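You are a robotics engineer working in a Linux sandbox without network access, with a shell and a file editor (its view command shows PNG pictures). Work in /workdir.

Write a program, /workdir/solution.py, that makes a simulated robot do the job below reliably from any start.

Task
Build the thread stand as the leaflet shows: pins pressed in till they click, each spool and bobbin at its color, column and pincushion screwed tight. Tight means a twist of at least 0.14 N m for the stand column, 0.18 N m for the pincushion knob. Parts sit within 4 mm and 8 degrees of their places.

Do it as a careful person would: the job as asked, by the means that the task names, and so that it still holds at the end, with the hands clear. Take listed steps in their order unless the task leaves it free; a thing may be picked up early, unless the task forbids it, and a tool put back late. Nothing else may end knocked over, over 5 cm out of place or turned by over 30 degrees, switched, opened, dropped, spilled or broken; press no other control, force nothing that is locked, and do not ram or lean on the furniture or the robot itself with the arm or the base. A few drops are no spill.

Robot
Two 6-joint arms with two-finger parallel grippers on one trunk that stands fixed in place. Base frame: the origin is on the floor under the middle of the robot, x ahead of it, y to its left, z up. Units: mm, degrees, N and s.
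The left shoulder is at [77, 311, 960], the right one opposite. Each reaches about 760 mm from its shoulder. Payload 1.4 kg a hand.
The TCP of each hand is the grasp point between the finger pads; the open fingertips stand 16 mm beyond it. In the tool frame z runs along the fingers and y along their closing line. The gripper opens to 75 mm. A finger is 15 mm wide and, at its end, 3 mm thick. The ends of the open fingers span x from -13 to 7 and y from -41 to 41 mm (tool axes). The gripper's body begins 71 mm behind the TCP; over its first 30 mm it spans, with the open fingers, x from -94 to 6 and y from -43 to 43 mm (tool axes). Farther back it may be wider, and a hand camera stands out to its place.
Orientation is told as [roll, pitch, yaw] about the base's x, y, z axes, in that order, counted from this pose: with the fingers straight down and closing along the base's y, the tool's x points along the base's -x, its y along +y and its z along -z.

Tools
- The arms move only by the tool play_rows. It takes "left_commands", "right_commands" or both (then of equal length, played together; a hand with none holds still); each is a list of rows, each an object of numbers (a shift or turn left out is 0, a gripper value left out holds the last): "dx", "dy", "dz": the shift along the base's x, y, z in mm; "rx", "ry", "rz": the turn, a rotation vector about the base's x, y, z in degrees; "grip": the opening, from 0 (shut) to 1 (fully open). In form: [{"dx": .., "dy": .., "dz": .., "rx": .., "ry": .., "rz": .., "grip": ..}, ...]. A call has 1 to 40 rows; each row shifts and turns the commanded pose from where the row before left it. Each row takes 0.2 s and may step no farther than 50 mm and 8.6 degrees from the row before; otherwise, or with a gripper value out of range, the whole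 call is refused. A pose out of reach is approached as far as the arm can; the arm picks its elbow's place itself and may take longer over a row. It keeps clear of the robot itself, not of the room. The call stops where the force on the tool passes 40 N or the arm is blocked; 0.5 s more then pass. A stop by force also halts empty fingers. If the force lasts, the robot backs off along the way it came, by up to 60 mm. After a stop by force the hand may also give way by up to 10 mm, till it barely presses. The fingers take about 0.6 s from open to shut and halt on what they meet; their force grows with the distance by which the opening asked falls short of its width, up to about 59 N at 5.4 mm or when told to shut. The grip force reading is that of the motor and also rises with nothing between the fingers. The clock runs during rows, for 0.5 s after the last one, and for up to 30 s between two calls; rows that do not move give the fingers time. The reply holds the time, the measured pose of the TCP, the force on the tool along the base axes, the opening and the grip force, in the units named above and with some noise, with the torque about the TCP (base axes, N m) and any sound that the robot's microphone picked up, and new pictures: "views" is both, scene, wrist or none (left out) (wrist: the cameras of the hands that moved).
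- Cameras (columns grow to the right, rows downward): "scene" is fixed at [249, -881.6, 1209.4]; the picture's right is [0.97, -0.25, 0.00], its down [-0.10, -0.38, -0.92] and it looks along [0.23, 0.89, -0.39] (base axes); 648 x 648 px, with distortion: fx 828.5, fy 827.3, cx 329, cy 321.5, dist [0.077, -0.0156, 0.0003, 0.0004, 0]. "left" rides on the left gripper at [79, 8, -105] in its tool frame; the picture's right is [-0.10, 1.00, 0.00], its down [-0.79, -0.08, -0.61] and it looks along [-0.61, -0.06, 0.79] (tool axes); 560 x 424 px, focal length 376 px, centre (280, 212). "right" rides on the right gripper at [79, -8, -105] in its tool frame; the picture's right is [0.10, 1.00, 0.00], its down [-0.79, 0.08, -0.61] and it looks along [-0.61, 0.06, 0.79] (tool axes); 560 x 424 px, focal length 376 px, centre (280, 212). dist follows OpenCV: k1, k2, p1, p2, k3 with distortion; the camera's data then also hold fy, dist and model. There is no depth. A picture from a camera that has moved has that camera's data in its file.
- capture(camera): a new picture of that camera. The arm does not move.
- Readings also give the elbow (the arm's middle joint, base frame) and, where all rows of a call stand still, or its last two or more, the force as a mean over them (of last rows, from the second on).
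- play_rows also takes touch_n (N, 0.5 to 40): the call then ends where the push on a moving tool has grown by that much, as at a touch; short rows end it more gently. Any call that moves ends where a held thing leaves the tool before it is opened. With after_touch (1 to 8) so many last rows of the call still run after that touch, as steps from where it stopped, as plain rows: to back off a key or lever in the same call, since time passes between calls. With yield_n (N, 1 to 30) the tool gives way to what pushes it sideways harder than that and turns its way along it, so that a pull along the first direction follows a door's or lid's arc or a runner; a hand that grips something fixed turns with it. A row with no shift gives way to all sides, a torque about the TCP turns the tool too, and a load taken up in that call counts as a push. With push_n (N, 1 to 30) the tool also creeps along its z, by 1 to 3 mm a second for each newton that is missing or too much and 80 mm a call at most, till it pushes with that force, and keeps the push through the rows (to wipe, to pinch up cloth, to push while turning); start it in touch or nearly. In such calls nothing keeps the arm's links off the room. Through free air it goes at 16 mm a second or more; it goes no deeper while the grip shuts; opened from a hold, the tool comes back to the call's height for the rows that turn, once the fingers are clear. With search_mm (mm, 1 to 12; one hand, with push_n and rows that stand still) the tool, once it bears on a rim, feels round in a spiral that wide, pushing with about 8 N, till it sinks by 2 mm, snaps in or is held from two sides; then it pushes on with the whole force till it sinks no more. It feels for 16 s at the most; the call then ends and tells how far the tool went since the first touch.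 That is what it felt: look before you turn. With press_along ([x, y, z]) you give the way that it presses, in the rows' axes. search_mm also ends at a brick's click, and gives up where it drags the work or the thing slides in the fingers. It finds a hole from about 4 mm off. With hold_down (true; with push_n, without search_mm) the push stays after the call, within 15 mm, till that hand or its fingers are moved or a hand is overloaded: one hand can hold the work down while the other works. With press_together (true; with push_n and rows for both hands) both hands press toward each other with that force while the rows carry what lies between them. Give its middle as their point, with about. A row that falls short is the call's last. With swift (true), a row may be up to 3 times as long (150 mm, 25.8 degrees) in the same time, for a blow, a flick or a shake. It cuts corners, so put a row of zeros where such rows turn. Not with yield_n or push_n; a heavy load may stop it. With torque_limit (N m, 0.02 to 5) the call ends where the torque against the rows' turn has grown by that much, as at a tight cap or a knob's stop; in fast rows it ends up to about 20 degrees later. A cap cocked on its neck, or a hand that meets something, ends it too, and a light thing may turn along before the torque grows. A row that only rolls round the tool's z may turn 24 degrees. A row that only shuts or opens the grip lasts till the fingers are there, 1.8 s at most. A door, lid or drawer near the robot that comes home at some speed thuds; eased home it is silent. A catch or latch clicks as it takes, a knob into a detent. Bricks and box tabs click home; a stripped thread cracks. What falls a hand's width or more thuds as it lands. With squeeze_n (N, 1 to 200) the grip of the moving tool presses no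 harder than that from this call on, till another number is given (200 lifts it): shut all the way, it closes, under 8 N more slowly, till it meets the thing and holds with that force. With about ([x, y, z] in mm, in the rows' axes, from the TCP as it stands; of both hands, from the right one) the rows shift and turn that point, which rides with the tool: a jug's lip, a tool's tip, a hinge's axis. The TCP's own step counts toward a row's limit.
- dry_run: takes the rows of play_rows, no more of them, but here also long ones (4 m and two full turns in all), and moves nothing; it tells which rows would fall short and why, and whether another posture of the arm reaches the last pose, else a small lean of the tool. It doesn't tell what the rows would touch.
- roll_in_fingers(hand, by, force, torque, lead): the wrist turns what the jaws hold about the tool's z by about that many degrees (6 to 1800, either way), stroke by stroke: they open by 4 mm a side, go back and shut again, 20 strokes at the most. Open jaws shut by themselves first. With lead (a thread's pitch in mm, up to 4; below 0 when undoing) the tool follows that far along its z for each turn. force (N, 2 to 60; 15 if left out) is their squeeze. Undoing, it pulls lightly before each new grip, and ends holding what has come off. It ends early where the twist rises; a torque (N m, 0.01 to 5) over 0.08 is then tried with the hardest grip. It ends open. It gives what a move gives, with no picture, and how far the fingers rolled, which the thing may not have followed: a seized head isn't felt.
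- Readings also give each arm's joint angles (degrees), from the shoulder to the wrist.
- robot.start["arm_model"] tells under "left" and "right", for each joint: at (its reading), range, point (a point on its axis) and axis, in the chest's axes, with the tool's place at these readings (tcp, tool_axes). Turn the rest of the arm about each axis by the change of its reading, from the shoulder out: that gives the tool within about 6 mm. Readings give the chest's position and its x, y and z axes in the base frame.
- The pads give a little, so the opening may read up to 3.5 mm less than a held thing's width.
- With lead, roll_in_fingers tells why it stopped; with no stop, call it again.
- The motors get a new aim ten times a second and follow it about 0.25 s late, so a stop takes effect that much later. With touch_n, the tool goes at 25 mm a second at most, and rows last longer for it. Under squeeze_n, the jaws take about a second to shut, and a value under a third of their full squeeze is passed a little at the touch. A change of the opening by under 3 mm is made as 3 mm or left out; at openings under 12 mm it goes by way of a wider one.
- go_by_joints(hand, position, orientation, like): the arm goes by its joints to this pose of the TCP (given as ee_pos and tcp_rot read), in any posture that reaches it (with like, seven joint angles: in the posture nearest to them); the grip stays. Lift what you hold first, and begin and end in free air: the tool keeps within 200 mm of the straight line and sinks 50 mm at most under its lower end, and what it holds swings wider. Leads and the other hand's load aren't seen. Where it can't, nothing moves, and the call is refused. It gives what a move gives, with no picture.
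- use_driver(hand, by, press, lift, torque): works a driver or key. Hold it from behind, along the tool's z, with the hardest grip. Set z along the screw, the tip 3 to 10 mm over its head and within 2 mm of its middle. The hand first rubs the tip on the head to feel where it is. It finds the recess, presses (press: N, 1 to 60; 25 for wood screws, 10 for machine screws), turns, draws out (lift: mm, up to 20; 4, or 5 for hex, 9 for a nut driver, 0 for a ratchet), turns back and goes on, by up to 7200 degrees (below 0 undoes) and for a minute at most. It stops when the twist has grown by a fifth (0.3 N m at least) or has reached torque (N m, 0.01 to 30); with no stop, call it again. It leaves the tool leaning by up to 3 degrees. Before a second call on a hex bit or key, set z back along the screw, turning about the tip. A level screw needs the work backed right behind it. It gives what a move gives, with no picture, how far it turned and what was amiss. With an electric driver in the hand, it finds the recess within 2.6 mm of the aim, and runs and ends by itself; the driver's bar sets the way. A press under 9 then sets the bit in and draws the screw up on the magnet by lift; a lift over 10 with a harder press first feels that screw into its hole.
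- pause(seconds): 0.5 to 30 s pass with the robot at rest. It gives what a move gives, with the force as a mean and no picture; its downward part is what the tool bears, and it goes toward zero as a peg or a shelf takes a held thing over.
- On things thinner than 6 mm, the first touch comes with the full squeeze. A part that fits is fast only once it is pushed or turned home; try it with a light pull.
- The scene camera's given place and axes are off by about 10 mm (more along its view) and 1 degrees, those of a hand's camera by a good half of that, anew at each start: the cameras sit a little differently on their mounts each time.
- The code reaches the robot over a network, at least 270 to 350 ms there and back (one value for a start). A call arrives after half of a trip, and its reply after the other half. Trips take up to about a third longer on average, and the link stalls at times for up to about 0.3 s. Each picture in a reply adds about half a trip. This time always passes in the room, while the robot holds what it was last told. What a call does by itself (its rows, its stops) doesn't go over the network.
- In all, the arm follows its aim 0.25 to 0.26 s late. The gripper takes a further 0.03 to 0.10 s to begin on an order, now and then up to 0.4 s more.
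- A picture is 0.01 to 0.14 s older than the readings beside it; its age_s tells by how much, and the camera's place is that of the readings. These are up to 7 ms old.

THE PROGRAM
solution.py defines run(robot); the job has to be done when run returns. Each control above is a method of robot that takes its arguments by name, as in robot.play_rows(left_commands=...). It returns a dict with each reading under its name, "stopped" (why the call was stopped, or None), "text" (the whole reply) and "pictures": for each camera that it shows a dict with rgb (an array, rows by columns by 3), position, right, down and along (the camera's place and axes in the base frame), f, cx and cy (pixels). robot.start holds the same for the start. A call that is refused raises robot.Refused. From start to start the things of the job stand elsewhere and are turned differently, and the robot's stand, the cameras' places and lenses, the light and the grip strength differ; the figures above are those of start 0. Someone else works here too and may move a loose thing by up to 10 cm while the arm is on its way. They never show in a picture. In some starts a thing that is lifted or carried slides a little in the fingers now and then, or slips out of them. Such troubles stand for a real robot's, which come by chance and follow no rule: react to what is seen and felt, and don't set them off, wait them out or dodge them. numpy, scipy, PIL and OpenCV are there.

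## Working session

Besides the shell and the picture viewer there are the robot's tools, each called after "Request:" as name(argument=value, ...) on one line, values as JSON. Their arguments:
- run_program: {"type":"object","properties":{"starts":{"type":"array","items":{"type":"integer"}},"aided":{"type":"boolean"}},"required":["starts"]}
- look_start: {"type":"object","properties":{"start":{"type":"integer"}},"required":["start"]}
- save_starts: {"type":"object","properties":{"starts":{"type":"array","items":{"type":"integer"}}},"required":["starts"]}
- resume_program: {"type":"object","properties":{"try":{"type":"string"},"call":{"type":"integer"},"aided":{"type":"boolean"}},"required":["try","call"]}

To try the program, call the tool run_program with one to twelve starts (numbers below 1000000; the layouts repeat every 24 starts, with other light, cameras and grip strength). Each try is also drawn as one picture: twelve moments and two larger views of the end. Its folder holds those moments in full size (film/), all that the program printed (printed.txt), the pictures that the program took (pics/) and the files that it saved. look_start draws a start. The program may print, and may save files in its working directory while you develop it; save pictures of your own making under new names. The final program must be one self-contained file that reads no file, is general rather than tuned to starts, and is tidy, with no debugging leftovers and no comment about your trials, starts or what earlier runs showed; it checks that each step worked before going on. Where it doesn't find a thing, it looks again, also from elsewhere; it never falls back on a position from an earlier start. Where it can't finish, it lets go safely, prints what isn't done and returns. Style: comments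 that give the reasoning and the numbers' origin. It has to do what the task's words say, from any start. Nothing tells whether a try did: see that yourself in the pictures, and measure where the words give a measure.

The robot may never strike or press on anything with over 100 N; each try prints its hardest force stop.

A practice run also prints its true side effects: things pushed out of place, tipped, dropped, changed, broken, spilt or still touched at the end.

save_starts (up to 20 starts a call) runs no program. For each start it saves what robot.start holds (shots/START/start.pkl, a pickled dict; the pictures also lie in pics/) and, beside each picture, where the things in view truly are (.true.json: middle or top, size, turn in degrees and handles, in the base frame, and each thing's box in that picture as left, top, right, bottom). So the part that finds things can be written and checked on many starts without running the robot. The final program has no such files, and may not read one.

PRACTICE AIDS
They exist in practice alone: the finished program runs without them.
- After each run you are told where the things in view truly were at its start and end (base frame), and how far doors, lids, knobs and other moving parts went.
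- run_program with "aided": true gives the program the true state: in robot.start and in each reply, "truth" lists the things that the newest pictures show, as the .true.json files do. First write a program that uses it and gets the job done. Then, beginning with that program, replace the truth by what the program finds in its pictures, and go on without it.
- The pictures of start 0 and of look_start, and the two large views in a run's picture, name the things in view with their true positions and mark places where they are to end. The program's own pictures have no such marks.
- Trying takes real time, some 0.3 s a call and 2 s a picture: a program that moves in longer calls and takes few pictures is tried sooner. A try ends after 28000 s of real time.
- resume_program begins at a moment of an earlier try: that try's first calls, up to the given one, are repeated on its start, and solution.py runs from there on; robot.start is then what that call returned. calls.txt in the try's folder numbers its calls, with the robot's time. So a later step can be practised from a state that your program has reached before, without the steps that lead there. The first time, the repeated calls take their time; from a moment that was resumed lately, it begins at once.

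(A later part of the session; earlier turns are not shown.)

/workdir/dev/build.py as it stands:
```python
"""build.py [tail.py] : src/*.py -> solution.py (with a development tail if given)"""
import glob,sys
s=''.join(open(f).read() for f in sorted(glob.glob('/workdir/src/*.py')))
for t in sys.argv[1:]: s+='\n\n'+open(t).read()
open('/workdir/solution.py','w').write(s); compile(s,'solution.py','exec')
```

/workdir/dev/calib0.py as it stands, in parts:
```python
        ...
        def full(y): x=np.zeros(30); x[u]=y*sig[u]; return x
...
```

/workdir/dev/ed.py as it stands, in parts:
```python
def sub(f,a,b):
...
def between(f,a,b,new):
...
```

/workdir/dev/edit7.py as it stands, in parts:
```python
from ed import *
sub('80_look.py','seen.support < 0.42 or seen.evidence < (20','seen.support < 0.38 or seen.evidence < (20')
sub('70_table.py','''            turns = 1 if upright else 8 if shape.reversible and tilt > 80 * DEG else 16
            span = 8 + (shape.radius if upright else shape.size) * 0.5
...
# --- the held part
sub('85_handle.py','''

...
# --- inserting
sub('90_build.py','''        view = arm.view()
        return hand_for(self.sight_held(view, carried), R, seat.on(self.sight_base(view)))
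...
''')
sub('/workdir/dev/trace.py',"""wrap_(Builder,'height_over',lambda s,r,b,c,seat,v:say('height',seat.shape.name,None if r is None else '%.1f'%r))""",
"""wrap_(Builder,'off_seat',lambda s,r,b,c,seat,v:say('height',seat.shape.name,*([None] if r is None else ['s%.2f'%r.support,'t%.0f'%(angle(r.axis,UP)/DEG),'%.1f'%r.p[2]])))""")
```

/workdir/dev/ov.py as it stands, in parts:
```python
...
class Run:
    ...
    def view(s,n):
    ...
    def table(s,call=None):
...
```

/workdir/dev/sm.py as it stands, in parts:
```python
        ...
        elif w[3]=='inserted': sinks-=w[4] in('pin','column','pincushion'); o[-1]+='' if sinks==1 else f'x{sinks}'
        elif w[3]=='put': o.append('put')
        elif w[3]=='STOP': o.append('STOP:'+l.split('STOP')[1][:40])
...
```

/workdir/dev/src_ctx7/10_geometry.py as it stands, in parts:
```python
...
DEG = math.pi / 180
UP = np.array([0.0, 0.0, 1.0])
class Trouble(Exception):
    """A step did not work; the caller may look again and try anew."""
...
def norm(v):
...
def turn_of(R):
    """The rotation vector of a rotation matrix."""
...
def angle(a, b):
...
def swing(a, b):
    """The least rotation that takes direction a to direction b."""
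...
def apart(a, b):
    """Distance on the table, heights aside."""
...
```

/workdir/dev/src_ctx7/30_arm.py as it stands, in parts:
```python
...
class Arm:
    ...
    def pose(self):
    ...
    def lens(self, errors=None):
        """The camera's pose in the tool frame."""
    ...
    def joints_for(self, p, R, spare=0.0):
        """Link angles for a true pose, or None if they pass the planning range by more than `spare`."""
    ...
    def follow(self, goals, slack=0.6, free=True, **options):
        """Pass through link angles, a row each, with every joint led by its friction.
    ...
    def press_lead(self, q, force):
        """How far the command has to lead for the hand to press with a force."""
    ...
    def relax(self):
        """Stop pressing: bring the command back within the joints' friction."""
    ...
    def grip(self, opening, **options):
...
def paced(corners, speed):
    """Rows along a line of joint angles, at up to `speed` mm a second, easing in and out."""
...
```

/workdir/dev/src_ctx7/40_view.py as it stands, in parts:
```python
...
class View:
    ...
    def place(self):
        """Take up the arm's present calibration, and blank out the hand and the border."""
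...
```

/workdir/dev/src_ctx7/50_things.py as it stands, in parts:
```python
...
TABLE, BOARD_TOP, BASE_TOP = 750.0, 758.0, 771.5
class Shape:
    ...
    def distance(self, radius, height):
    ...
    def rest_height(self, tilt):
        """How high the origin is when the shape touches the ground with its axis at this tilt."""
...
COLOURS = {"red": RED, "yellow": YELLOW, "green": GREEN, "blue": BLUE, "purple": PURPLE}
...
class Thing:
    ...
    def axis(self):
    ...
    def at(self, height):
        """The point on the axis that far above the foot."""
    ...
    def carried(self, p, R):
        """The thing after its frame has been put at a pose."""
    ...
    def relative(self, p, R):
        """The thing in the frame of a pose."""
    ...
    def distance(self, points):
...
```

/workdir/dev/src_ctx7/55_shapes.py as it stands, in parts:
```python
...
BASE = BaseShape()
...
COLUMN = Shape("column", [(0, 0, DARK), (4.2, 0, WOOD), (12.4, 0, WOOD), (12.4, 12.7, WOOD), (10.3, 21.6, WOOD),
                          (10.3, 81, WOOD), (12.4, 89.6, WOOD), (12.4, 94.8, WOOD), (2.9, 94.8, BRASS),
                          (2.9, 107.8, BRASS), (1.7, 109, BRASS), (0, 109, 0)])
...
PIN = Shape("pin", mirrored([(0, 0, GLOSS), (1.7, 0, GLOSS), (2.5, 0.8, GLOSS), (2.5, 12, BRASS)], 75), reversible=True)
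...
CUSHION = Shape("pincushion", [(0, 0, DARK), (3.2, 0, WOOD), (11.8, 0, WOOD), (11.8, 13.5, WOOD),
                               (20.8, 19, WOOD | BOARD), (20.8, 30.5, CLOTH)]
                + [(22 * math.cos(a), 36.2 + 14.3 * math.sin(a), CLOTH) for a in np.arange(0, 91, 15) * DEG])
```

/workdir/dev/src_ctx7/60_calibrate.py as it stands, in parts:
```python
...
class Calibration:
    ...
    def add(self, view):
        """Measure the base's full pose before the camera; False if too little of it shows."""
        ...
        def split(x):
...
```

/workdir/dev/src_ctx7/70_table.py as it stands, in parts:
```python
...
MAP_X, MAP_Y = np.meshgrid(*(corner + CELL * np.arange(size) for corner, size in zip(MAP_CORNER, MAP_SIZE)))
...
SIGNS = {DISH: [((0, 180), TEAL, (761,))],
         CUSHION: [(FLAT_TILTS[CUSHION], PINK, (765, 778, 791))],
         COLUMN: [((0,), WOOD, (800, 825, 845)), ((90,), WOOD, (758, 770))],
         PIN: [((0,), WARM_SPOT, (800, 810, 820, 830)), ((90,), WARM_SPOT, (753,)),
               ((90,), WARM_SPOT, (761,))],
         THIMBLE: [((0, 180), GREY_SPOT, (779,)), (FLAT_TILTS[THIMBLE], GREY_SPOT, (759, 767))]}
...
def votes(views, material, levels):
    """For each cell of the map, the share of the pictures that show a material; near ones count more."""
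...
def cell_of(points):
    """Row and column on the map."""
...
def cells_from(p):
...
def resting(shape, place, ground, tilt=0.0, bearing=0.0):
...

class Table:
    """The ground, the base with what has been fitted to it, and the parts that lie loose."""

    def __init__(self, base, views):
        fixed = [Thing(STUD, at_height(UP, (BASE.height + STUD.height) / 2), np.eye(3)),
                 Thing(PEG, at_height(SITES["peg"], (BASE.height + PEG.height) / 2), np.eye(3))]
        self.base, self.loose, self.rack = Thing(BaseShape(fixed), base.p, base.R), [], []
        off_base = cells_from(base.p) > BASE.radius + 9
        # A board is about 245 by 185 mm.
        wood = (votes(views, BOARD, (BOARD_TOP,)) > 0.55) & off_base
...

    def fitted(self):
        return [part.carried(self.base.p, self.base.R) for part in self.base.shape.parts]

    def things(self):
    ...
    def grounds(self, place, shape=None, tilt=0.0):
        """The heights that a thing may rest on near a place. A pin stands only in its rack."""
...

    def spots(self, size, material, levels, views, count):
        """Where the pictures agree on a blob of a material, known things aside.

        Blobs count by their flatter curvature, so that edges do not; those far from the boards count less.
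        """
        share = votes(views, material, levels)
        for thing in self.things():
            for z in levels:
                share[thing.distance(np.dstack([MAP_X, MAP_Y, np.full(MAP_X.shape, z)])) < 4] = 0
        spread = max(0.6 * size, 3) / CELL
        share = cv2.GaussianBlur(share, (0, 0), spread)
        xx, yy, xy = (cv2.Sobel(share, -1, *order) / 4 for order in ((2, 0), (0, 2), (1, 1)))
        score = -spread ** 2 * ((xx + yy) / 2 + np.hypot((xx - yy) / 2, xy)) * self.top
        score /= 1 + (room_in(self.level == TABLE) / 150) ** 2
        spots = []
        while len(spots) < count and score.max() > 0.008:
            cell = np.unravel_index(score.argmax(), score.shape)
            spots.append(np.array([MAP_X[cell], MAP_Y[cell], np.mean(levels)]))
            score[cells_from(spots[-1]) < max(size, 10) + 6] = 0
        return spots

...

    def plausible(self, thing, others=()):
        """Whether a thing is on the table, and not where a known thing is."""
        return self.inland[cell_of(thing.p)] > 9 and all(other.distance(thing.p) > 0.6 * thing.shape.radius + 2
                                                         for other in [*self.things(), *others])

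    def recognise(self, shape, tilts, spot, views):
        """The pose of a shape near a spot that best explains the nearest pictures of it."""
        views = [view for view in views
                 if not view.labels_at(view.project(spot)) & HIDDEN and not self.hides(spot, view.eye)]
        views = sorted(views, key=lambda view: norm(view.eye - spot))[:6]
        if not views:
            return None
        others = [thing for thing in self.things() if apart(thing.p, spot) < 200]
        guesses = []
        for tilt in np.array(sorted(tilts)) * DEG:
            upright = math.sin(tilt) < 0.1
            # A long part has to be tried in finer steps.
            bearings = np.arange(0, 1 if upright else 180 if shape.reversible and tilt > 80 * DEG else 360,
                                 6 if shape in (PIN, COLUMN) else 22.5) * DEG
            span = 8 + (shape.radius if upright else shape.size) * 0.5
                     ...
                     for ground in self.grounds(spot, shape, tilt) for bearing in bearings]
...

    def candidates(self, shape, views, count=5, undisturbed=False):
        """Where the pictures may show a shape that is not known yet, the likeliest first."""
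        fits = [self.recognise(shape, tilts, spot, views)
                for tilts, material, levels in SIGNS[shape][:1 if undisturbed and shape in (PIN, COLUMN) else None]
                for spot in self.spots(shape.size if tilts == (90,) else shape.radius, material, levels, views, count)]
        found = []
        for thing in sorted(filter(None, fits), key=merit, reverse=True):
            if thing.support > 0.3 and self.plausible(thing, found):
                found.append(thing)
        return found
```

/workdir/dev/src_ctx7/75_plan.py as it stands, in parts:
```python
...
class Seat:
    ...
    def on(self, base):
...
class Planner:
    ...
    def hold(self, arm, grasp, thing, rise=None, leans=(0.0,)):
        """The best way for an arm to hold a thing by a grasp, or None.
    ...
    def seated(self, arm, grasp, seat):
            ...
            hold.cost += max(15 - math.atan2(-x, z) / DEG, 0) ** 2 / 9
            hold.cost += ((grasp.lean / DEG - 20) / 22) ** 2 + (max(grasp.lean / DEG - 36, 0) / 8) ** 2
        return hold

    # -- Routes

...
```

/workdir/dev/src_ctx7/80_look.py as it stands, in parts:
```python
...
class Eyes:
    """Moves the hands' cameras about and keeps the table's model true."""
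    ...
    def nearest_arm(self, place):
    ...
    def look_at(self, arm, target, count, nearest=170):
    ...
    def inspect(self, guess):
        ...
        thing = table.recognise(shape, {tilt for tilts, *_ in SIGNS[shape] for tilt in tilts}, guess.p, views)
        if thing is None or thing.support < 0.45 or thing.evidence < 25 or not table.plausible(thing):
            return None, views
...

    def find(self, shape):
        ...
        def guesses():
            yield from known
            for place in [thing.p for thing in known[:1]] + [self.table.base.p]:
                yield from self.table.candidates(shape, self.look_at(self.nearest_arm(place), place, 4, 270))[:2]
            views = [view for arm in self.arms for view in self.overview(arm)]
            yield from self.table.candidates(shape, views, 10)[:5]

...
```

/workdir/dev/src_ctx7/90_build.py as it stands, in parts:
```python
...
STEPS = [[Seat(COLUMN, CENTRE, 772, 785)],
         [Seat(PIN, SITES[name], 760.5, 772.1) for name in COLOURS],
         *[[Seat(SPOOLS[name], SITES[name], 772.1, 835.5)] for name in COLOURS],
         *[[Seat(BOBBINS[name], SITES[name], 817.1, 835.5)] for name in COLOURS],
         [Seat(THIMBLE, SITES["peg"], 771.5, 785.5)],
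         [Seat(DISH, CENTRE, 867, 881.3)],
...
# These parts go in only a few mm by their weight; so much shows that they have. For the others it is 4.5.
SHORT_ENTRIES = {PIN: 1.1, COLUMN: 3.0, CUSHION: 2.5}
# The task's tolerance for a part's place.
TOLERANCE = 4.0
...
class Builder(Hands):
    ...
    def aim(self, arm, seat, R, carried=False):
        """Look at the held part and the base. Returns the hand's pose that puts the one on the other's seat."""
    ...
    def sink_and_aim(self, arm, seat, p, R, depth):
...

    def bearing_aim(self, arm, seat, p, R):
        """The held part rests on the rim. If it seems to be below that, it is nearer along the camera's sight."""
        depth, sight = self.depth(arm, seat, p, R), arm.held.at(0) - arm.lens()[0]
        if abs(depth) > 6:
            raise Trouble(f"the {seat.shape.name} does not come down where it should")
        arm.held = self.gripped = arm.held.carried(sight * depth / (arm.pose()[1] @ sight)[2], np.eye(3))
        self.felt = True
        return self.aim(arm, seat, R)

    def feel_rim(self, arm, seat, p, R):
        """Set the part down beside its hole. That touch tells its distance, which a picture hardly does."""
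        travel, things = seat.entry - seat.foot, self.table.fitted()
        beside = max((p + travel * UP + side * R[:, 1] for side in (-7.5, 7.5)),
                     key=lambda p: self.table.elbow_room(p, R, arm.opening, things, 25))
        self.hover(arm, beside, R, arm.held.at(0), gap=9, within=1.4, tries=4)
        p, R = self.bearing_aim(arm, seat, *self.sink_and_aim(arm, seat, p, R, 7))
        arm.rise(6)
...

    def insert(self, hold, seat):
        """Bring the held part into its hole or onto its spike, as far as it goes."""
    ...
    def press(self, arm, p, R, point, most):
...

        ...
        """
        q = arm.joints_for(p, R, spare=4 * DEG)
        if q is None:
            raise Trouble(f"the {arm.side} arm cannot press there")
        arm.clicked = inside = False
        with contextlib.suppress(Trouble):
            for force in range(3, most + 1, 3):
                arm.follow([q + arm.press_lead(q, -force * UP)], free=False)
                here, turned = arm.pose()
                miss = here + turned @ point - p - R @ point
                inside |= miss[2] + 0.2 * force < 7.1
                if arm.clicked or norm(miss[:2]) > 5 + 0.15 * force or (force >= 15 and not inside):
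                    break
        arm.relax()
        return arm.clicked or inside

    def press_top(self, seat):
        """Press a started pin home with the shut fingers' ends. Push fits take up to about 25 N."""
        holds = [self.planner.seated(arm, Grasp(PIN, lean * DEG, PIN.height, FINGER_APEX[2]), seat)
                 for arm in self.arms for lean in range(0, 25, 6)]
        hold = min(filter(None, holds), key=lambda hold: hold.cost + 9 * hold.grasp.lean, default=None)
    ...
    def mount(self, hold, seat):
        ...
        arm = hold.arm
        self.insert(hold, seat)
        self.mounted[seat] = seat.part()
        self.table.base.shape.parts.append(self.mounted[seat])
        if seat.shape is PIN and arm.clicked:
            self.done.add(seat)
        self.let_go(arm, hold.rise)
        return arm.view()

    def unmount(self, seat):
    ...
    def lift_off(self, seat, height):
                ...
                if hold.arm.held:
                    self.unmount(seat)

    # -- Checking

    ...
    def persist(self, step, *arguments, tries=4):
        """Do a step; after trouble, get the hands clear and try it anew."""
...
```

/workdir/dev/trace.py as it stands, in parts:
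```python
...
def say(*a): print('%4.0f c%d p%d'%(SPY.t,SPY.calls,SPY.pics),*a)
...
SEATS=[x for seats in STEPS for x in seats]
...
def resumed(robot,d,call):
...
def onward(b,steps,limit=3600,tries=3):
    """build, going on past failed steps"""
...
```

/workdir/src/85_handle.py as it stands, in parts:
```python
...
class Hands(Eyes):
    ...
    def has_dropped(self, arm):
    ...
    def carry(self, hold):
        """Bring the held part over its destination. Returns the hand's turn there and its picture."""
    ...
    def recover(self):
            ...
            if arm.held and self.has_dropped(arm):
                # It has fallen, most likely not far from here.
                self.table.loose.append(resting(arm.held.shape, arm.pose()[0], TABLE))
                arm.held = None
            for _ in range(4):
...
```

```bash
cd /workdir && sed -n 1,60p src/60_calibrate.py | head -50 && cat > dev/edit8.py <<'EOF'
import sys; sys.path.insert(0,'/workdir/dev')
from ed import *
# A
sub('75_plan.py','''            hold.cost += ((grasp.lean / DEG - 20) / 22) ** 2 + (max(grasp.lean / DEG - 36, 0) / 8) ** 2
''','''            hold.cost += ((grasp.lean / DEG - 20) / 22) ** 2 + (max(grasp.lean / DEG - 36, 0) / 8) ** 2
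            # The more the hand leans, the more its soft wrist gives when it presses.
            hold.cost += (seat.shape is PIN) * min(max(grasp.lean / DEG - 24, 0) / 12, 1.5)
''')
# B
sub('90_build.py','SHORT_ENTRIES = {PIN: 1.1, COLUMN: 3.0, CUSHION: 2.5}','SHORT_ENTRIES = {PIN: 3.0, COLUMN: 3.0, CUSHION: 2.5}')
between('90_build.py','    def bearing_aim(','    def feel_rim(','''    def bearing_aim(self, arm, seat, p, R):
        """The held part rests on the rim. If it seems to be below that, it is nearer along the camera's sight."""
        depth, sight = self.depth(arm, seat, p, R), arm.held.at(0) - arm.lens()[0]
        if abs(depth) > DEEPEST_FEEL.get(seat.shape, 7) - 1:
            raise Trouble(f"the {seat.shape.name} does not come down where it should")
        held = arm.held.carried(sight * depth / (arm.pose()[1] @ sight)[2], np.eye(3))
        foot = held.at(0)
        # A pin whose foot is that far off has swung about the pads.
        tipped = swing(held.axis * [1, 0, 1], (self.grasp.pad - foot) * [1, 0, 1])
        if seat.shape is PIN and norm(turn_of(tipped)) > 4 * DEG:
            held = held.relative(foot, np.eye(3)).carried(foot, tipped)
        arm.held, self.gripped, self.felt = held, held, True
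        return self.aim(arm, seat, R)

''')
sub('90_build.py','self.sink_and_aim(arm, seat, p, R, 7))','self.sink_and_aim(arm, seat, p, R, DEEPEST_FEEL.get(seat.shape, 7)))')
sub('90_build.py','''# The task's tolerance''','''# A rim is felt for down to 7 mm below where it should be, and farther with a pin, which may have tipped unseen.
DEEPEST_FEEL = {PIN: 12}
# The task's tolerance''')
between('90_build.py','        q = arm.joints_for(p, R, spare=4 * DEG)\n        if q is None:\n            raise Trouble(f"the {arm.side} arm cannot press','        arm.relax()\n        return arm.clicked or inside','''        arm.clicked = inside = False
        with contextlib.suppress(Trouble):
            for force in range(3, most + 1, 3):
                # An aim far below a pin that sticks would swing the wrist forward and tip the pin.
                short = 0 if inside else max(arm.pose()[0][2] - p[2] - 5, 0)
                if (q := arm.joints_for(p + short * UP, R, spare=5 * DEG)) is None:
                    break
                arm.follow([q + arm.press_lead(q, -force * UP)], free=False)
                here, turned = arm.pose()
                miss = here + turned @ point - p - R @ point
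                if arm.clicked or norm(miss[:2]) > 5 + 0.15 * force:
                    break
                inside |= miss[2] + 0.2 * force < 7.1
                if force >= 15 and not inside:
                    break
''')
EOF
python dev/edit8.py && python dev/build.py dev/trace.py && cd dev && (python d7.py '[0,2,7,10,12]' > /tmp/a0.txt &  python d7.py '[14,20,22,5]' > /tmp/a1.txt; wait); cat /tmp/a0.txt /tmp/a1.txt
```

```text
# ---------------------------------------------------------------------------
# Calibration: the base is the target, since it is flat, level and well marked.
# ---------------------------------------------------------------------------

# The part of the table that is searched, as a map with cells of 3 mm.
CELL, MAP_CORNER, MAP_SIZE = 3.0, np.array([220.0, -720.0]), (190, 480)


def from_above(view, z):
    """A picture's labels laid onto the level at height z (rows along y, columns along x)."""
    camera = np.array([[view.f, 0, view.centre[0]], [0, view.f, view.centre[1]], [0, 0, 1]])
    level = np.array([[CELL, 0, 0], [0, CELL, 0], at_height(MAP_CORNER, z) - view.eye]).T
    homography = camera @ view.axes.T @ level
    labels = cv2.warpPerspective(view.labels, homography, MAP_SIZE, borderValue=HIDDEN,
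                                 flags=cv2.INTER_NEAREST | cv2.WARP_INVERSE_MAP)
    depth = homography[2]
    behind = np.add.outer(np.arange(MAP_SIZE[1]) * depth[1], np.arange(MAP_SIZE[0]) * depth[0]) + depth[2] < 20
    labels[behind] = HIDDEN
    return labels


def spot_base(view):
    """The base's rough pose in one picture: where the discs' colours best match their ring."""
    labels = from_above(view, BASE_TOP)
    labels[labels & HIDDEN > 0] = 0
    maps = {name: np.pad(cv2.blur((labels & bit > 0).astype(np.float32), (11, 11)), 30)
            for name, bit in COLOURS.items()}
    wood = cv2.blur((labels & WOOD > 0).astype(np.float32), (25, 25))
    best = (0, None, None)
    for yaw in np.arange(36) * 10 * DEG:
        score = wood.copy()
        for name, colour in maps.items():
            x, y = 30 + np.round(rot_z(yaw) @ SITES[name] / CELL).astype(int)[:2]
            score += np.sqrt(np.maximum(colour[y:y + MAP_SIZE[1], x:x + MAP_SIZE[0]], 0))
        _, top, _, cell = cv2.minMaxLoc(score)
        if top > best[0]:
            best = (top, cell, yaw)
    if best[0] < 2.8:
        return None
    return Thing(BASE, at_height(MAP_CORNER + CELL * np.array(best[1]), BASE_TOP - BASE.height / 2), rot_z(best[2]))


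def finger_apexes(views):
    """The pixels of the open fingers' apexes. Only the fingers are dark in all pictures."""
    brightest = cv2.GaussianBlur(np.max([view.image.mean(2) for view in views], axis=0), (0, 0), 0.6)
    p, R = views[0].tool
    apexes = []
    for side in (-1, 1):
0 5s [519  34] [445   9] r494 R36:0.0+3.4 R30:0.2+0.7 R30:0.0+0.7 R24:0.2+0.0 R24:0.0+0.0
2 10s [507 113] [358  87] r488 L30:0.5+0.7 R24:0.0+0.4 R24:0.0+0.3 R18:0.0+0.0 R18:0.0+0.0
7 9s [563  61] [400  48] r487 R24:0.0+0.9 R24:0.0+0.7 R24:0.0+0.0 R18:0.0+0.0 R18:0.0+0.0
10 10s [513 105] [373  78] r491 L30:0.4+0.7 R24:0.0+0.9 R24:0.0+0.0 R24:0.0+0.0 R18:0.0+0.0
12 9s [594 144] [409 108] r537 L42:0.3+3.4 R36:0.0+2.2 R30:0.0+1.4 R24:0.0+0.0 R18:0.0+0.0
14 10s [533 139] [409 105] r535 L36:0.2+1.6 R24:0.0+0.6 R24:0.0+0.4 R18:0.0+0.0 R18:0.0+0.0
20 10s [493 111] [403  96] r524 L36:0.5+1.5 R36:0.0+2.0 R24:0.0+0.0 R24:0.0+0.0 R18:0.0+0.0
22 8s [523 118] [463 108] r573 L42:0.3+3.2 R42:0.0+5.6 R36:0.0+1.7 R30:0.0+1.3 R24:0.0+0.1
5 7s [624   2] [448   0] r490 R24:0.9+1.3 R24:0.0+0.4 R24:0.7+0.1 R24:0.1+0.0 R24:0.0+0.0
```

```bash
cd /workdir/dev && python ov.py 036_start68 '[100,105,107,152,153,170]' 3 520
```

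```text
(no output)
```

View /workdir/dev/m.png

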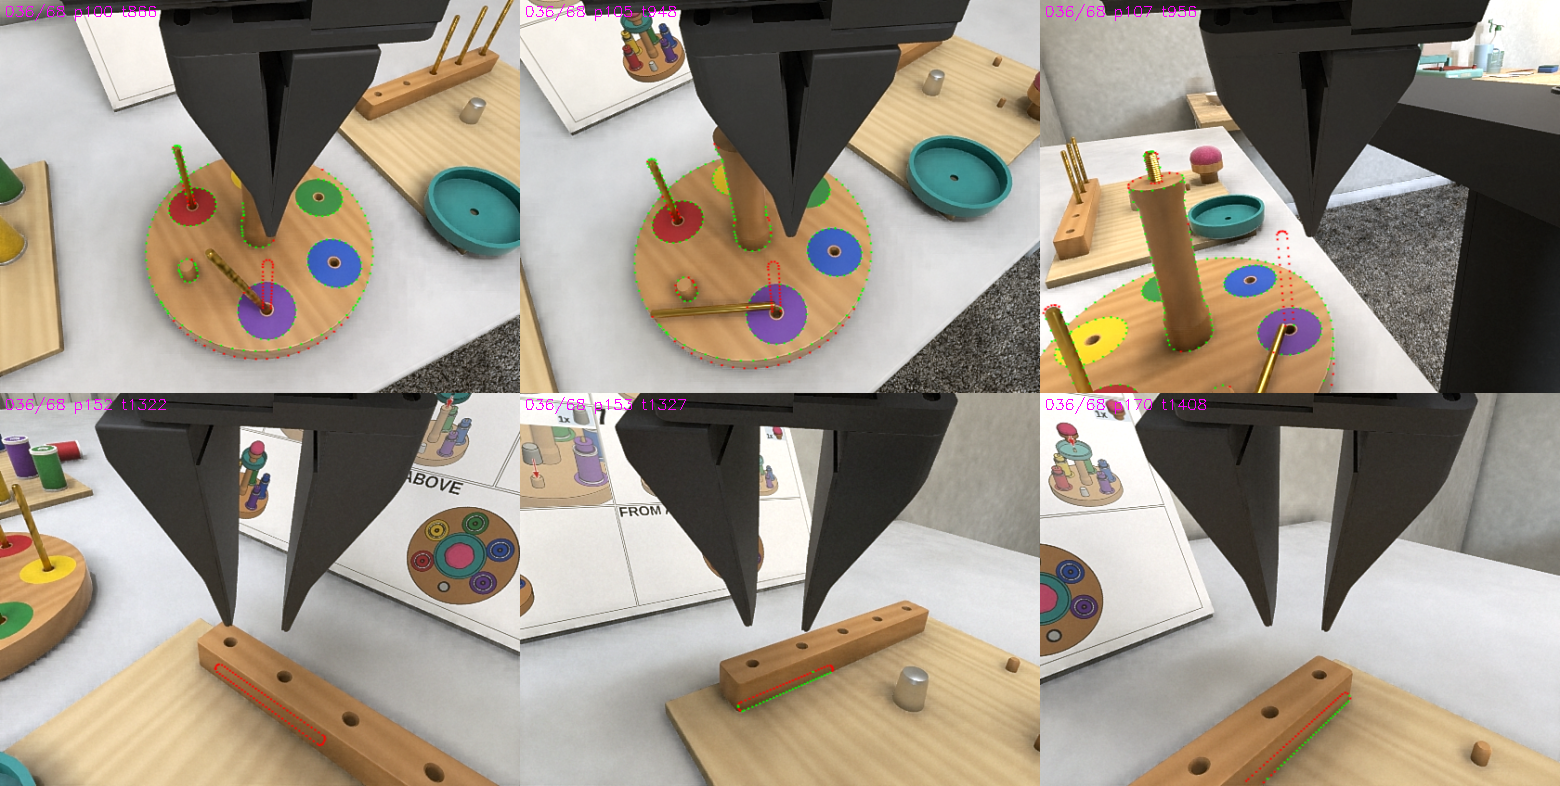

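```bash
cd /workdir && cat > dev/edit9.py <<'EOF'
import sys; sys.path.insert(0,'/workdir/dev')
from ed import *
between('70_table.py','    def spots(','        spread = max(0.6 * size, 3)','''    def spots(self, size, material, levels, views, count, on_base):
        """Where the pictures agree on a blob of a material, known things aside, on the base or off it.

        Blobs count by their flatter curvature, so that edges do not; those far from the boards count less.
        """
        levels = np.add(levels, on_base * (BASE_TOP - BOARD_TOP))
        share = votes(views, material, levels)
        if on_base:
            share[cells_from(self.base.p) > BASE.radius] = 0
        for thing in self.things()[on_base:]:
            for z in levels:
                share[thing.distance(np.dstack([MAP_X, MAP_Y, np.full(MAP_X.shape, z)])) < 4] = 0
''')
between('70_table.py','    def plausible(','    def recognise(','''    def plausible(self, thing, others=()):
        """Whether a thing is on the table, and not where a known thing is. It may lie on the base."""
        above = thing.p[2] > BASE_TOP + thing.shape.rest_height(angle(thing.axis, UP)) - 3
        return self.inland[cell_of(thing.p)] > 9 and all(other.distance(thing.p) > 0.6 * thing.shape.radius + 2
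                                                         for other in [*self.things()[int(above):], *others])

''')
between('70_table.py','    def candidates(',None,'''    def candidates(self, shape, views, count=5, undisturbed=False):
        """Where the pictures may show a shape that is not known yet, the likeliest first.

        As long as nothing is disturbed, the pins and the column stand and the base is bare.
        """
        signs = SIGNS[shape][:1 if undisturbed and shape in (PIN, COLUMN) else None]
        searches = [(sign, count, False) for sign in signs] + [(signs[-1], 3, True)] * (not undisturbed)
        fits = [self.recognise(shape, tilts, spot, views) for (tilts, material, levels), *where in searches
                for spot in self.spots(shape.size if tilts == (90,) else shape.radius, material, levels, views, *where)]
        found = []
        for thing in sorted(filter(None, fits), key=merit, reverse=True):
            if thing.support > least_support(thing) - 0.15 and self.plausible(thing, found):
                found.append(thing)
        return found
''')
sub('70_table.py','''class Table:
''','''def least_support(thing):
    """How much of a thing's outline close pictures have to show. Any straight edge is half of a lying pin's."""
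    return 0.6 if thing.shape is PIN and abs(thing.axis[2]) < 0.5 else 0.45


class Table:
''')
sub('80_look.py','thing.support < 0.45 or thing.evidence < 25','thing.support < least_support(thing) or thing.evidence < 25')
between('80_look.py','            yield from known\n','            views = [view for arm in self.arms for view in self.overview','''            for thing in known + [self.table.base]:
                yield from [thing] * (thing.shape is shape)
                yield from self.table.candidates(shape, self.look_at(self.nearest_arm(thing.p), thing.p, 4, 270))[:2]
''')
sub('90_build.py','''        self.unmount(seat)
        raise Trouble(f"the {seat.shape.name} is not in its place")''','''        self.unmount(seat)
        self.table.mislay(seat.shape, place)
        raise Trouble(f"the {seat.shape.name} is not in its place")''')
sub('85_handle.py','''                # It has fallen, most likely not far from here.
                self.table.loose.append(resting(arm.held.shape, arm.pose()[0], TABLE))
''','''                self.table.mislay(arm.held.shape, arm.pose()[0])
''')
sub('70_table.py','''    def fitted(self):''','''    def mislay(self, shape, place):
        """A part has fallen, most likely not far from a place."""
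        self.loose.append(resting(shape, place, self.grounds(place)[-1], 90 * DEG * (shape in (PIN, COLUMN))))

    def fitted(self):''')
sub('90_build.py','''        self.insert(hold, seat)
        self.mounted''','''        try:
            self.insert(hold, seat)
        except Trouble:
            # A part that slips out right over its seat may well have landed on it.
            if not self.has_dropped(arm) or apart(arm.held.carried(*arm.pose()).p, hold.thing.p) > 10:
                raise
            arm.clicked = False
        self.mounted''')
EOF
python dev/edit9.py && python dev/build.py dev/trace.py && cd dev && cat > t14.py <<'EOF'
from ov import *
import time
np.set_printoptions(precision=1,suppress=True,linewidth=200)
r=Run('036_start68')
for call,ids in [(409,(105,106,107)),(587,(148,149,150,151)),(587,(154,155,156,157)),(587,range(158,170))]:
    tb=r.table(call); views=[r.view(n) for n in ids if n in r.V]; t0=time.process_time()
    tb.loose=[t for t in tb.loose if t.shape is not PIN or call==409]
    print([x['centre'] for v in views for x in v.truth if x['name']=='spool pin' and 60<x['tilt']<120][:1])
    F=tb.candidates(PIN,views); print(list(ids),[(t.p,round(angle(t.axis,UP)/DEG),round(t.support,2),round(t.evidence)) for t in F],time.process_time()-t0)
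EOF
python t14.py; grep -n "inspect\|=====" ../runs/036_start68/out.txt | sed -n '8,30p' | cut -c1-150
```

```text
[[388.0, 152.0, 774.0]]
[105, 106, 107] [(array([392.7, 152.5, 773.7]), 90, np.float64(0.76), 109), (array([ 524.7, -135.6,  801.8]), 6, np.float64(0.54), 37), (array([ 527.3, -167.1,  800.4]), 7, np.float64(0.69), 29), (array([512.3, -88.4, 761. ]), 91, np.float64(0.46), 39), (array([505.8, 114.3, 774.2]), 88, np.float64(0.98), 11)] 3.2819957320000004
[[389.0, 152.0, 774.0]]
[148, 149, 150, 151] [(array([523.9, -93.4, 749.8]), 86, np.float64(0.67), 57), (array([357.1, -81.6, 799.5]), 2, np.float64(0.33), 14)] 3.7250772210000003
[[389.0, 152.0, 774.0]]
[154, 155, 156, 157] [(array([390.9, 148.8, 773.7]), 91, np.float64(0.8), 54), (array([ 525.8, -197.4,  756.1]), 91, np.float64(0.54), 71), (array([ 521.4, -201.3,  760.1]), 90, np.float64(0.47), 59), (array([429. ,  84.8, 773.8]), 87, np.float64(0.95), 19), (array([355.5, 161.3, 752.4]), 91, np.float64(1.0), 2)] 5.918782204000001
[[389.0, 152.0, 774.0]]
[158, 159, 160, 161, 162, 163, 164, 165, 166, 167, 168, 169] [(array([393.1, 152.7, 774.4]), 90, np.float64(0.76), 255)] 11.065508433
238: 784 c313 p88 ===== pin
251: 796 c320 p91 ===== pin
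264: 810 c328 p94 ===== pin
314: 946 c405 p104 ===== pin
325: 958 c409 p108 ===== pin
326: 972 c412 p110 inspect pin [ 527.9 -141.2  799.7] -> pin [ 527.8 -140.8  799.7] t0 s0.76 e122 cpu1
365:1031 c445 p118 ===== pin
366:1039 c447 p120 inspect pin [ 531.3 -178.1  799.7] -> pin [ 528.9 -178.   799.7] t0 s0.72 e115 cpu1
450:1209 c546 p136 ===== pin
451:1221 c549 p138 inspect pin [ 533.1 -215.5  799.4] -> pin [ 533.4 -215.3  799.8] t0 s0.74 e117 cpu1
490:1287 c587 p147 ===== pin
491:1327 c595 p153 inspect pin [523.9 -93.4 749.8] -> pin [519.6 -95.1 751.6] t90 s0.45 e68 cpu1
495:1327 c595 p153 ===== pin
496:1335 c597 p155 inspect pin [519.6 -95.1 751.6] -> None cpu1
497:1361 c603 p161 inspect pin [ 529.  -199.6  753.6] -> None cpu1
498:1373 c606 p163 inspect pin [550.9 256.1 758.6] -> None cpu1
499:1404 c613 p169 inspect pin [518.9 -94.1 753.8] -> None cpu1
500:1412 c615 p171 inspect pin [ 541.9 -221.3  757.3] -> pin [ 520.2 -194.   760.3] t90 s0.50 e76 cpu1
504:1412 c615 p171 ===== pin
505:1420 c617 p173 inspect pin [ 520.2 -194.   760.3] -> None cpu1
506:1449 c623 p179 inspect pin [ 521.5 -194.1  759.5] -> None cpu1
507:1457 c625 p181 inspect pin [512.7 -89.8 759.2] -> None cpu1
508:1496 c633 p187 inspect pin [516.  -87.1 756.9] -> pin [512.  -89.3 760.1] t90 s0.47 e75 cpu1
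```

```bash
cd /workdir && cat > dev/y2.py <<'EOF'
@dev
def run(robot):
    b=resumed(robot,'036_start68',409); b.table.rack=b.table.rack[:2]
    b.table.mislay(PIN,STEPS[1][4].on(b.table.base).p); onward(b,[STEPS[1]],tries=8)
EOF
python dev/build.py dev/trace.py dev/y2.py; sed -n 405,412p runs/036_start68/calls.txt | cut -c1-150
```

```text
405 946.1 s play_rows
406 948.3 s play_rows
407 952.0 s play_rows
408 955.6 s play_rows
409 958.1 s play_rows
410 963.1 s play_rows
411 967.6 s play_rows
412 971.6 s play_rows
```

Request:
resume_program(try="036_start68", call=409, aided=true)

```text
start 68: the program ran to its end; ended at 1283 s after 168 calls; force stops 0; side effects: none; picture: runs/037_start68/film.png
truly, at the start (base frame, mm): thread stand base middle [489.0, 112.0, 767.0], turned -147.0 degrees; embroidery spool middle [609.0, 401.0, 763.0], turned 80.0 degrees; bobbin middle [406.0, 337.0, 764.0], turned 176.0 degrees; embroidery spool middle [490.0, 280.0, 780.0], turned 90.0 degrees; bobbin middle [490.0, 400.0, 764.0], turned 90.0 degrees; embroidery spool middle [550.0, 280.0, 780.0], turned 90.0 degrees; bobbin middle [470.0, 488.0, 764.0], turned -134.0 degrees; embroidery spool middle [544.0, 483.0, 780.0], turned 0.0 degrees; bobbin middle [430.0, 400.0, 764.0], turned 90.0 degrees; embroidery spool middle [541.0, 342.0, 780.0], turned -73.0 degrees; bobbin middle [384.0, 308.0, 760.0], turned 88.0 degrees; notions dish middle [374.0, -63.0, 765.0], turned 86.0 degrees; thimble middle [466.0, -146.0, 769.0], turned -23.0 degrees; spool pin middle [516.0, -66.0, 799.0], turned 95.0 degrees; spool pin middle [519.0, -103.0, 799.0], turned 95.0 degrees; spool pin middle [523.0, -139.0, 799.0], turned 95.0 degrees
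truly, at the end (base frame, mm): thread stand base middle [419.0, 104.0, 767.0], turned -169.0 degrees; embroidery spool middle [609.0, 401.0, 763.0], turned 80.0 degrees; bobbin middle [406.0, 337.0, 764.0], turned 176.0 degrees; embroidery spool middle [490.0, 280.0, 780.0], turned 90.0 degrees; bobbin middle [490.0, 400.0, 764.0], turned 90.0 degrees; embroidery spool middle [550.0, 280.0, 780.0], turned 90.0 degrees; bobbin middle [470.0, 488.0, 764.0], turned -134.0 degrees; embroidery spool middle [544.0, 483.0, 780.0], turned 0.0 degrees; bobbin middle [430.0, 400.0, 764.0], turned 90.0 degrees; embroidery spool middle [541.0, 342.0, 780.0], turned -73.0 degrees; bobbin middle [384.0, 308.0, 760.0], turned 88.0 degrees; notions dish middle [374.0, -63.0, 765.0], turned 85.0 degrees; thimble middle [466.0, -147.0, 769.0], turned -23.0 degrees; spool pin middle [462.0, 142.0, 798.0], turned 89.0 degrees; spool pin middle [473.0, 86.0, 798.0], turned -102.0 degrees; spool pin middle [365.0, 122.0, 798.0], turned 130.0 degrees
```

```bash
cd /workdir && python dev/sm.py 037; grep -v "base \[\|held d\|refit\|settle" runs/037_start68/out.txt | cut -c1-150
```

```text
037_start68 |pin|pin|pin|pin t1283 cpu18
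 958 c0 p0 ===== pin
 966 c2 p2 inspect pin [369.7 122.4 774. ] -> pin [392.3 153.  774.3] t90 s0.89 e115 cpu1
 966 c2 p2 route left lean48 d18 az-122 c0.8 -> left lean48 d18 az-87 c5.9 [478.6  86.  798. ] t0 SEAT cpu1
 986 c10 p4   sink 10.0: [-0.   2.3 -7. ] in 5 F [-0.9  2.2  2.4]
 987 c11 p4   close 4.0 56.0
1005 c18 p6   sink 20.8: [-1.9 -1.7 -9.7] in 3 F [-4.3  2.8  6. ]
1006 c19 p7   depth 0.7 bel 771.5 true 772.0 t179
1006 c19 p7   bears pin 0.7
1032 c36 p9   sink 12.8: [ -2.5   0.7 -14.1] in 6 F [-4.7  2.3  6. ]
1033 c37 p10   depth 5.9 bel 766.1 true 766.0 t179
1035 c38 p10     push 3 [0.3 1.5 3.2] [-1.1  1.3  0.9] F [ 1.2  2.4 10.6]
1036 c39 p10 heard snap
1036 c39 p10     push 6 [-0.4  1.1 -1.1] [-0.6  0.7  0.7] F [ 0.6  2.8 12.7]
1038 c40 p10     push 6 [0.1 0.1 0.5] [-1.   0.5  0.5] F [-1.   1.3  4.9]
1038 c40 p10 press True 3 F [-1.   1.3  4.9]
1038 c40 p10   lowered True 11.1 bel 760.9 true 760.0 t179
1038 c40 p10 inserted pin
1042 c43 p11 height pin s0.92 t1 -0.8
1042 c43 p11 checked pin -0.8 looks 0
1047 c46 p12 ===== pin
1061 c49 p14 inspect pin [ 527.9 -141.2  799.7] -> pin [ 527.2 -140.8  799.7] t0 s0.74 e119 cpu1
1061 c49 p14 route right lean24 d0 az19 c0.0 -> right lean24 d0 az54 c0.1 [369.5 122.8 798. ] t0 SEAT cpu2
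1074 c54 p16   close 3.8 55.5
1090 c61 p18   sink 20.1: [ -2.   -2.5 -10.4] in 3 F [-4.2 -5.7  3.9]
1091 c62 p19   depth 1.8 bel 770.4 true 772.0 t2
1091 c62 p19   bears pin 1.8
1119 c80 p20   sink 10.8: [ -0.9  -0.8 -10.4] in 8 F [-1.6 -3.5  4.2]
1120 c81 p21   depth 3.8 bel 768.3 true 767.0 t1
1122 c82 p21     push 3 [0.  1.1 4.2] [-0.1 -0.   0. ] F [ 1.4  1.  10. ]
1123 c83 p21 heard snap
1123 c83 p21     push 6 [-0.1  0.7 -0.2] [0.2 0.1 0.2] F [-0.4  0.5 10.7]
1125 c84 p21     push 6 [0.8 1.1 1. ] [ 0.4 -0.   0.2] F [-1.3 -1.2  3.4]
1125 c84 p21 press True 3 F [-1.3 -1.2  3.4]
1125 c84 p21   lowered True 10.6 bel 761.5 true 760.0 t0
1125 c84 p21 inserted pin
1130 c87 p22 height pin s0.73 t1 -1.3
1130 c87 p22 checked pin -1.3 looks 0
1134 c90 p23 ===== pin
1142 c92 p25 inspect pin [ 530.8 -178.2  799.6] -> pin [ 529.7 -178.5  799.6] t0 s0.74 e116 cpu1
1142 c92 p25 route right lean24 d0 az15 c0.0 -> right lean24 d0 az31 c0.0 [434.6  48.3 798. ] t0 SEAT cpu2
1155 c97 p27   close 4.0 55.8
1168 c103 p29   sink 21.8: [ -2.5  -1.3 -13. ] in 3 F [-1.2 -1.9  7.4]
1170 c104 p30   depth 1.8 
1170 c104 p30   bears pin 1.8
1195 c120 p31   sink 10.8: [ -1.1  -1.2 -11.2] in 8 F [-3.8 -1.8  3.1]
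1196 c121 p32   depth 4.1 
1198 c122 p32     push 3 [1.1 0.6 4.5] [ 0.2 -0.1  0.3] F [3.3 3.  3.3]
1199 c123 p32     push 6 [0.9 0.3 3.3] [ 0.2 -0.   0.1] F [1.  0.3 8.9]
1201 c124 p32     push 9 [ 0.3 -0.1  2.2] [ 0.1  0.1 -0.1] F [ 0.   0.  12.1]
1202 c125 p32 heard snap
1202 c125 p32     push 12 [ 0.1 -0.  -2.7] [ 0.  0. -0.] F [ 1.2  1.1 15.1]
1203 c126 p32     push 12 [ 2.   0.5 -0.4] [ 0.2 -0.3  0. ] F [-1.   0.4  3.8]
1203 c126 p32 press True 5 F [-1.   0.4  3.8]
1203 c126 p32   lowered True 12.0 
1203 c126 p32 inserted pin
1208 c129 p33 height pin s0.85 t1 -0.9
1208 c129 p33 checked pin -0.9 looks 0
1213 c132 p34 ===== pin
1220 c134 p36 inspect pin [ 533.4 -216.   799.6] -> pin [ 532.8 -215.   800.1] t0 s0.72 e115 cpu1
1220 c134 p36 route right lean18 d0 az10 c0.0 -> right lean18 d0 az49 c0.0 [380.7  66.1 798. ] t0 SEAT cpu1
1233 c139 p38   close 3.8 55.9
1247 c145 p40   sink 21.7: [ -2.3  -2.2 -11.7] in 3 F [-3.1 -2.5  6.5]
1248 c146 p41   depth 1.1 
1248 c146 p41   bears pin 1.1
1270 c159 p42   sink 10.6: [ -0.8  -0.7 -10.2] in 7 F [-2.4 -2.5  4.2]
1271 c160 p43   depth 4.7 
1272 c161 p43     push 3 [0.9 1.4 4.4] [ 0.2 -0.3  0. ] F [4.5 3.5 2.7]
1274 c162 p43     push 6 [0.2 1.2 2.9] [0.6 0.1 0.4] F [ 0.   1.1 10. ]
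1275 c163 p43     push 9 [0.4 0.8 2.1] [ 0.4 -0.1  0.4] F [-0.2  1.  12.3]
1277 c164 p43 heard snap
1277 c164 p43     push 12 [ 0.   0.3 -2.9] [ 0.1 -0.   0.4] F [-0.7  2.2 14.6]
1278 c165 p43     push 12 [ 1.3  1.8 -1.1] [ 0.4 -0.3  0.5] F [-0.2 -0.5  3.5]
1278 c165 p43 press True 5 F [-0.2 -0.5  3.5]
1278 c165 p43   lowered True 12.7 
1278 c165 p43 inserted pin
1283 c168 p44 height pin s0.77 t1 -1.4
1283 c168 p44 checked pin -1.4 looks 0
1283 c168 p44 END real 437 cpu 18
```

```bash
cd /workdir && cat > dev/y4.py <<'EOF'
import os,random
def faults(b):
    k=int(os.getcwd().split('start')[-1]); rnd=random.Random(k); cols=list(COLOURS)
    phases=[0.15,0.5,0.75,1.0,'hover']
    plan={n:rnd.choice(phases) for n in ['pin',rnd.choice(cols)+' spool',rnd.choice(cols)+' bobbin',rnd.choice(['thimble','column']),rnd.choice(['dish','pincushion'])]}
    skip={'pin':rnd.randrange(5)}; say('faults',plan,skip)
    def drop(arm):
        n=arm.held.shape.name; say('DROP',n,plan.pop(n),arm.held.carried(*arm.pose()).p)
        arm.grip(b.grasp.opening); arm.grip(b.grasp.opening); arm.grip(0); raise Trouble('dropped on purpose')
    travel=Eyes.travel; carry=Hands.carry; saa=Builder.sink_and_aim; st={'on':False}
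    def carry_(s,hold):
        n=hold.arm.held.shape.name
        if skip.get(n,0)>0: skip[n]-=1; st['armed']=False
        else: st['armed']=n in plan
        st['on']=st['armed'] and plan[n]!='hover'
        try: return carry(s,hold)
        finally: st['on']=False
    def travel_(s,arm,goal,**k):
        if st['on'] and arm.held and goal is not None:
            way=s.planner.way(arm,goal,arm.held); arm.follow(paced(way[:max(2,round(len(way)*plan[arm.held.shape.name]))],170)); drop(arm)
        return travel(s,arm,goal,**k)
    def saa_(s,arm,*a):
        if st.get('armed') and plan.get(arm.held.shape.name)=='hover': drop(arm)
        return saa(s,arm,*a)
    Eyes.travel,Hands.carry,Builder.sink_and_aim=travel_,carry_,saa_
@dev
def run(robot):
    b=Builder(robot); faults(b); b.persist(b.survey); onward(b,STEPS,limit=3800,tries=6)
    with contextlib.suppress(Trouble): b.persist(b.audit)
    b.persist(b.finish); say('MISSING',[x.shape.name for x in SEATS if x not in b.done])
EOF
sed -i "s/        elif w\[3\]=='put': o.append('put')/        elif w[3]=='put': o.append('put')\n        elif w[3]=='DROP': o.append('DROP:'+l.split('[')[0].split()[-1]+w[2])\n        elif w[3]=='MISSING': o.append(l[l.index('MISS'):])/" dev/sm.py
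python dev/build.py dev/trace.py dev/y4.py && rm -rf dev/src_038 && cp -r src dev/src_038 && python - <<'EOF'
import random
for k in (108,110,118,100,129,98):
    rnd=random.Random(k); cols=['red','yellow','green','blue','purple']; phases=[0.15,0.5,0.75,1.0,'hover']
    print(k,{n:rnd.choice(phases) for n in ['pin',rnd.choice(cols)+' spool',rnd.choice(cols)+' bobbin',rnd.choice(['thimble','column']),rnd.choice(['dish','pincushion'])]},rnd.randrange(5))
EOF
```

```text
108 {'pin': 1.0, 'yellow spool': 0.5, 'red bobbin': 0.15, 'column': 0.75, 'pincushion': 0.5} 1
110 {'pin': 1.0, 'blue spool': 0.75, 'purple bobbin': 'hover', 'thimble': 0.15, 'pincushion': 'hover'} 3
118 {'pin': 0.75, 'yellow spool': 0.15, 'green bobbin': 0.75, 'thimble': 0.75, 'pincushion': 0.15} 4
100 {'pin': 1.0, 'yellow spool': 0.75, 'blue bobbin': 1.0, 'column': 'hover', 'dish': 0.15} 4
129 {'pin': 1.0, 'purple spool': 0.5, 'purple bobbin': 0.75, 'column': 0.5, 'dish': 0.15} 4
98 {'pin': 1.0, 'green spool': 0.15, 'purple bobbin': 1.0, 'thimble': 0.75, 'pincushion': 'hover'} 0
```

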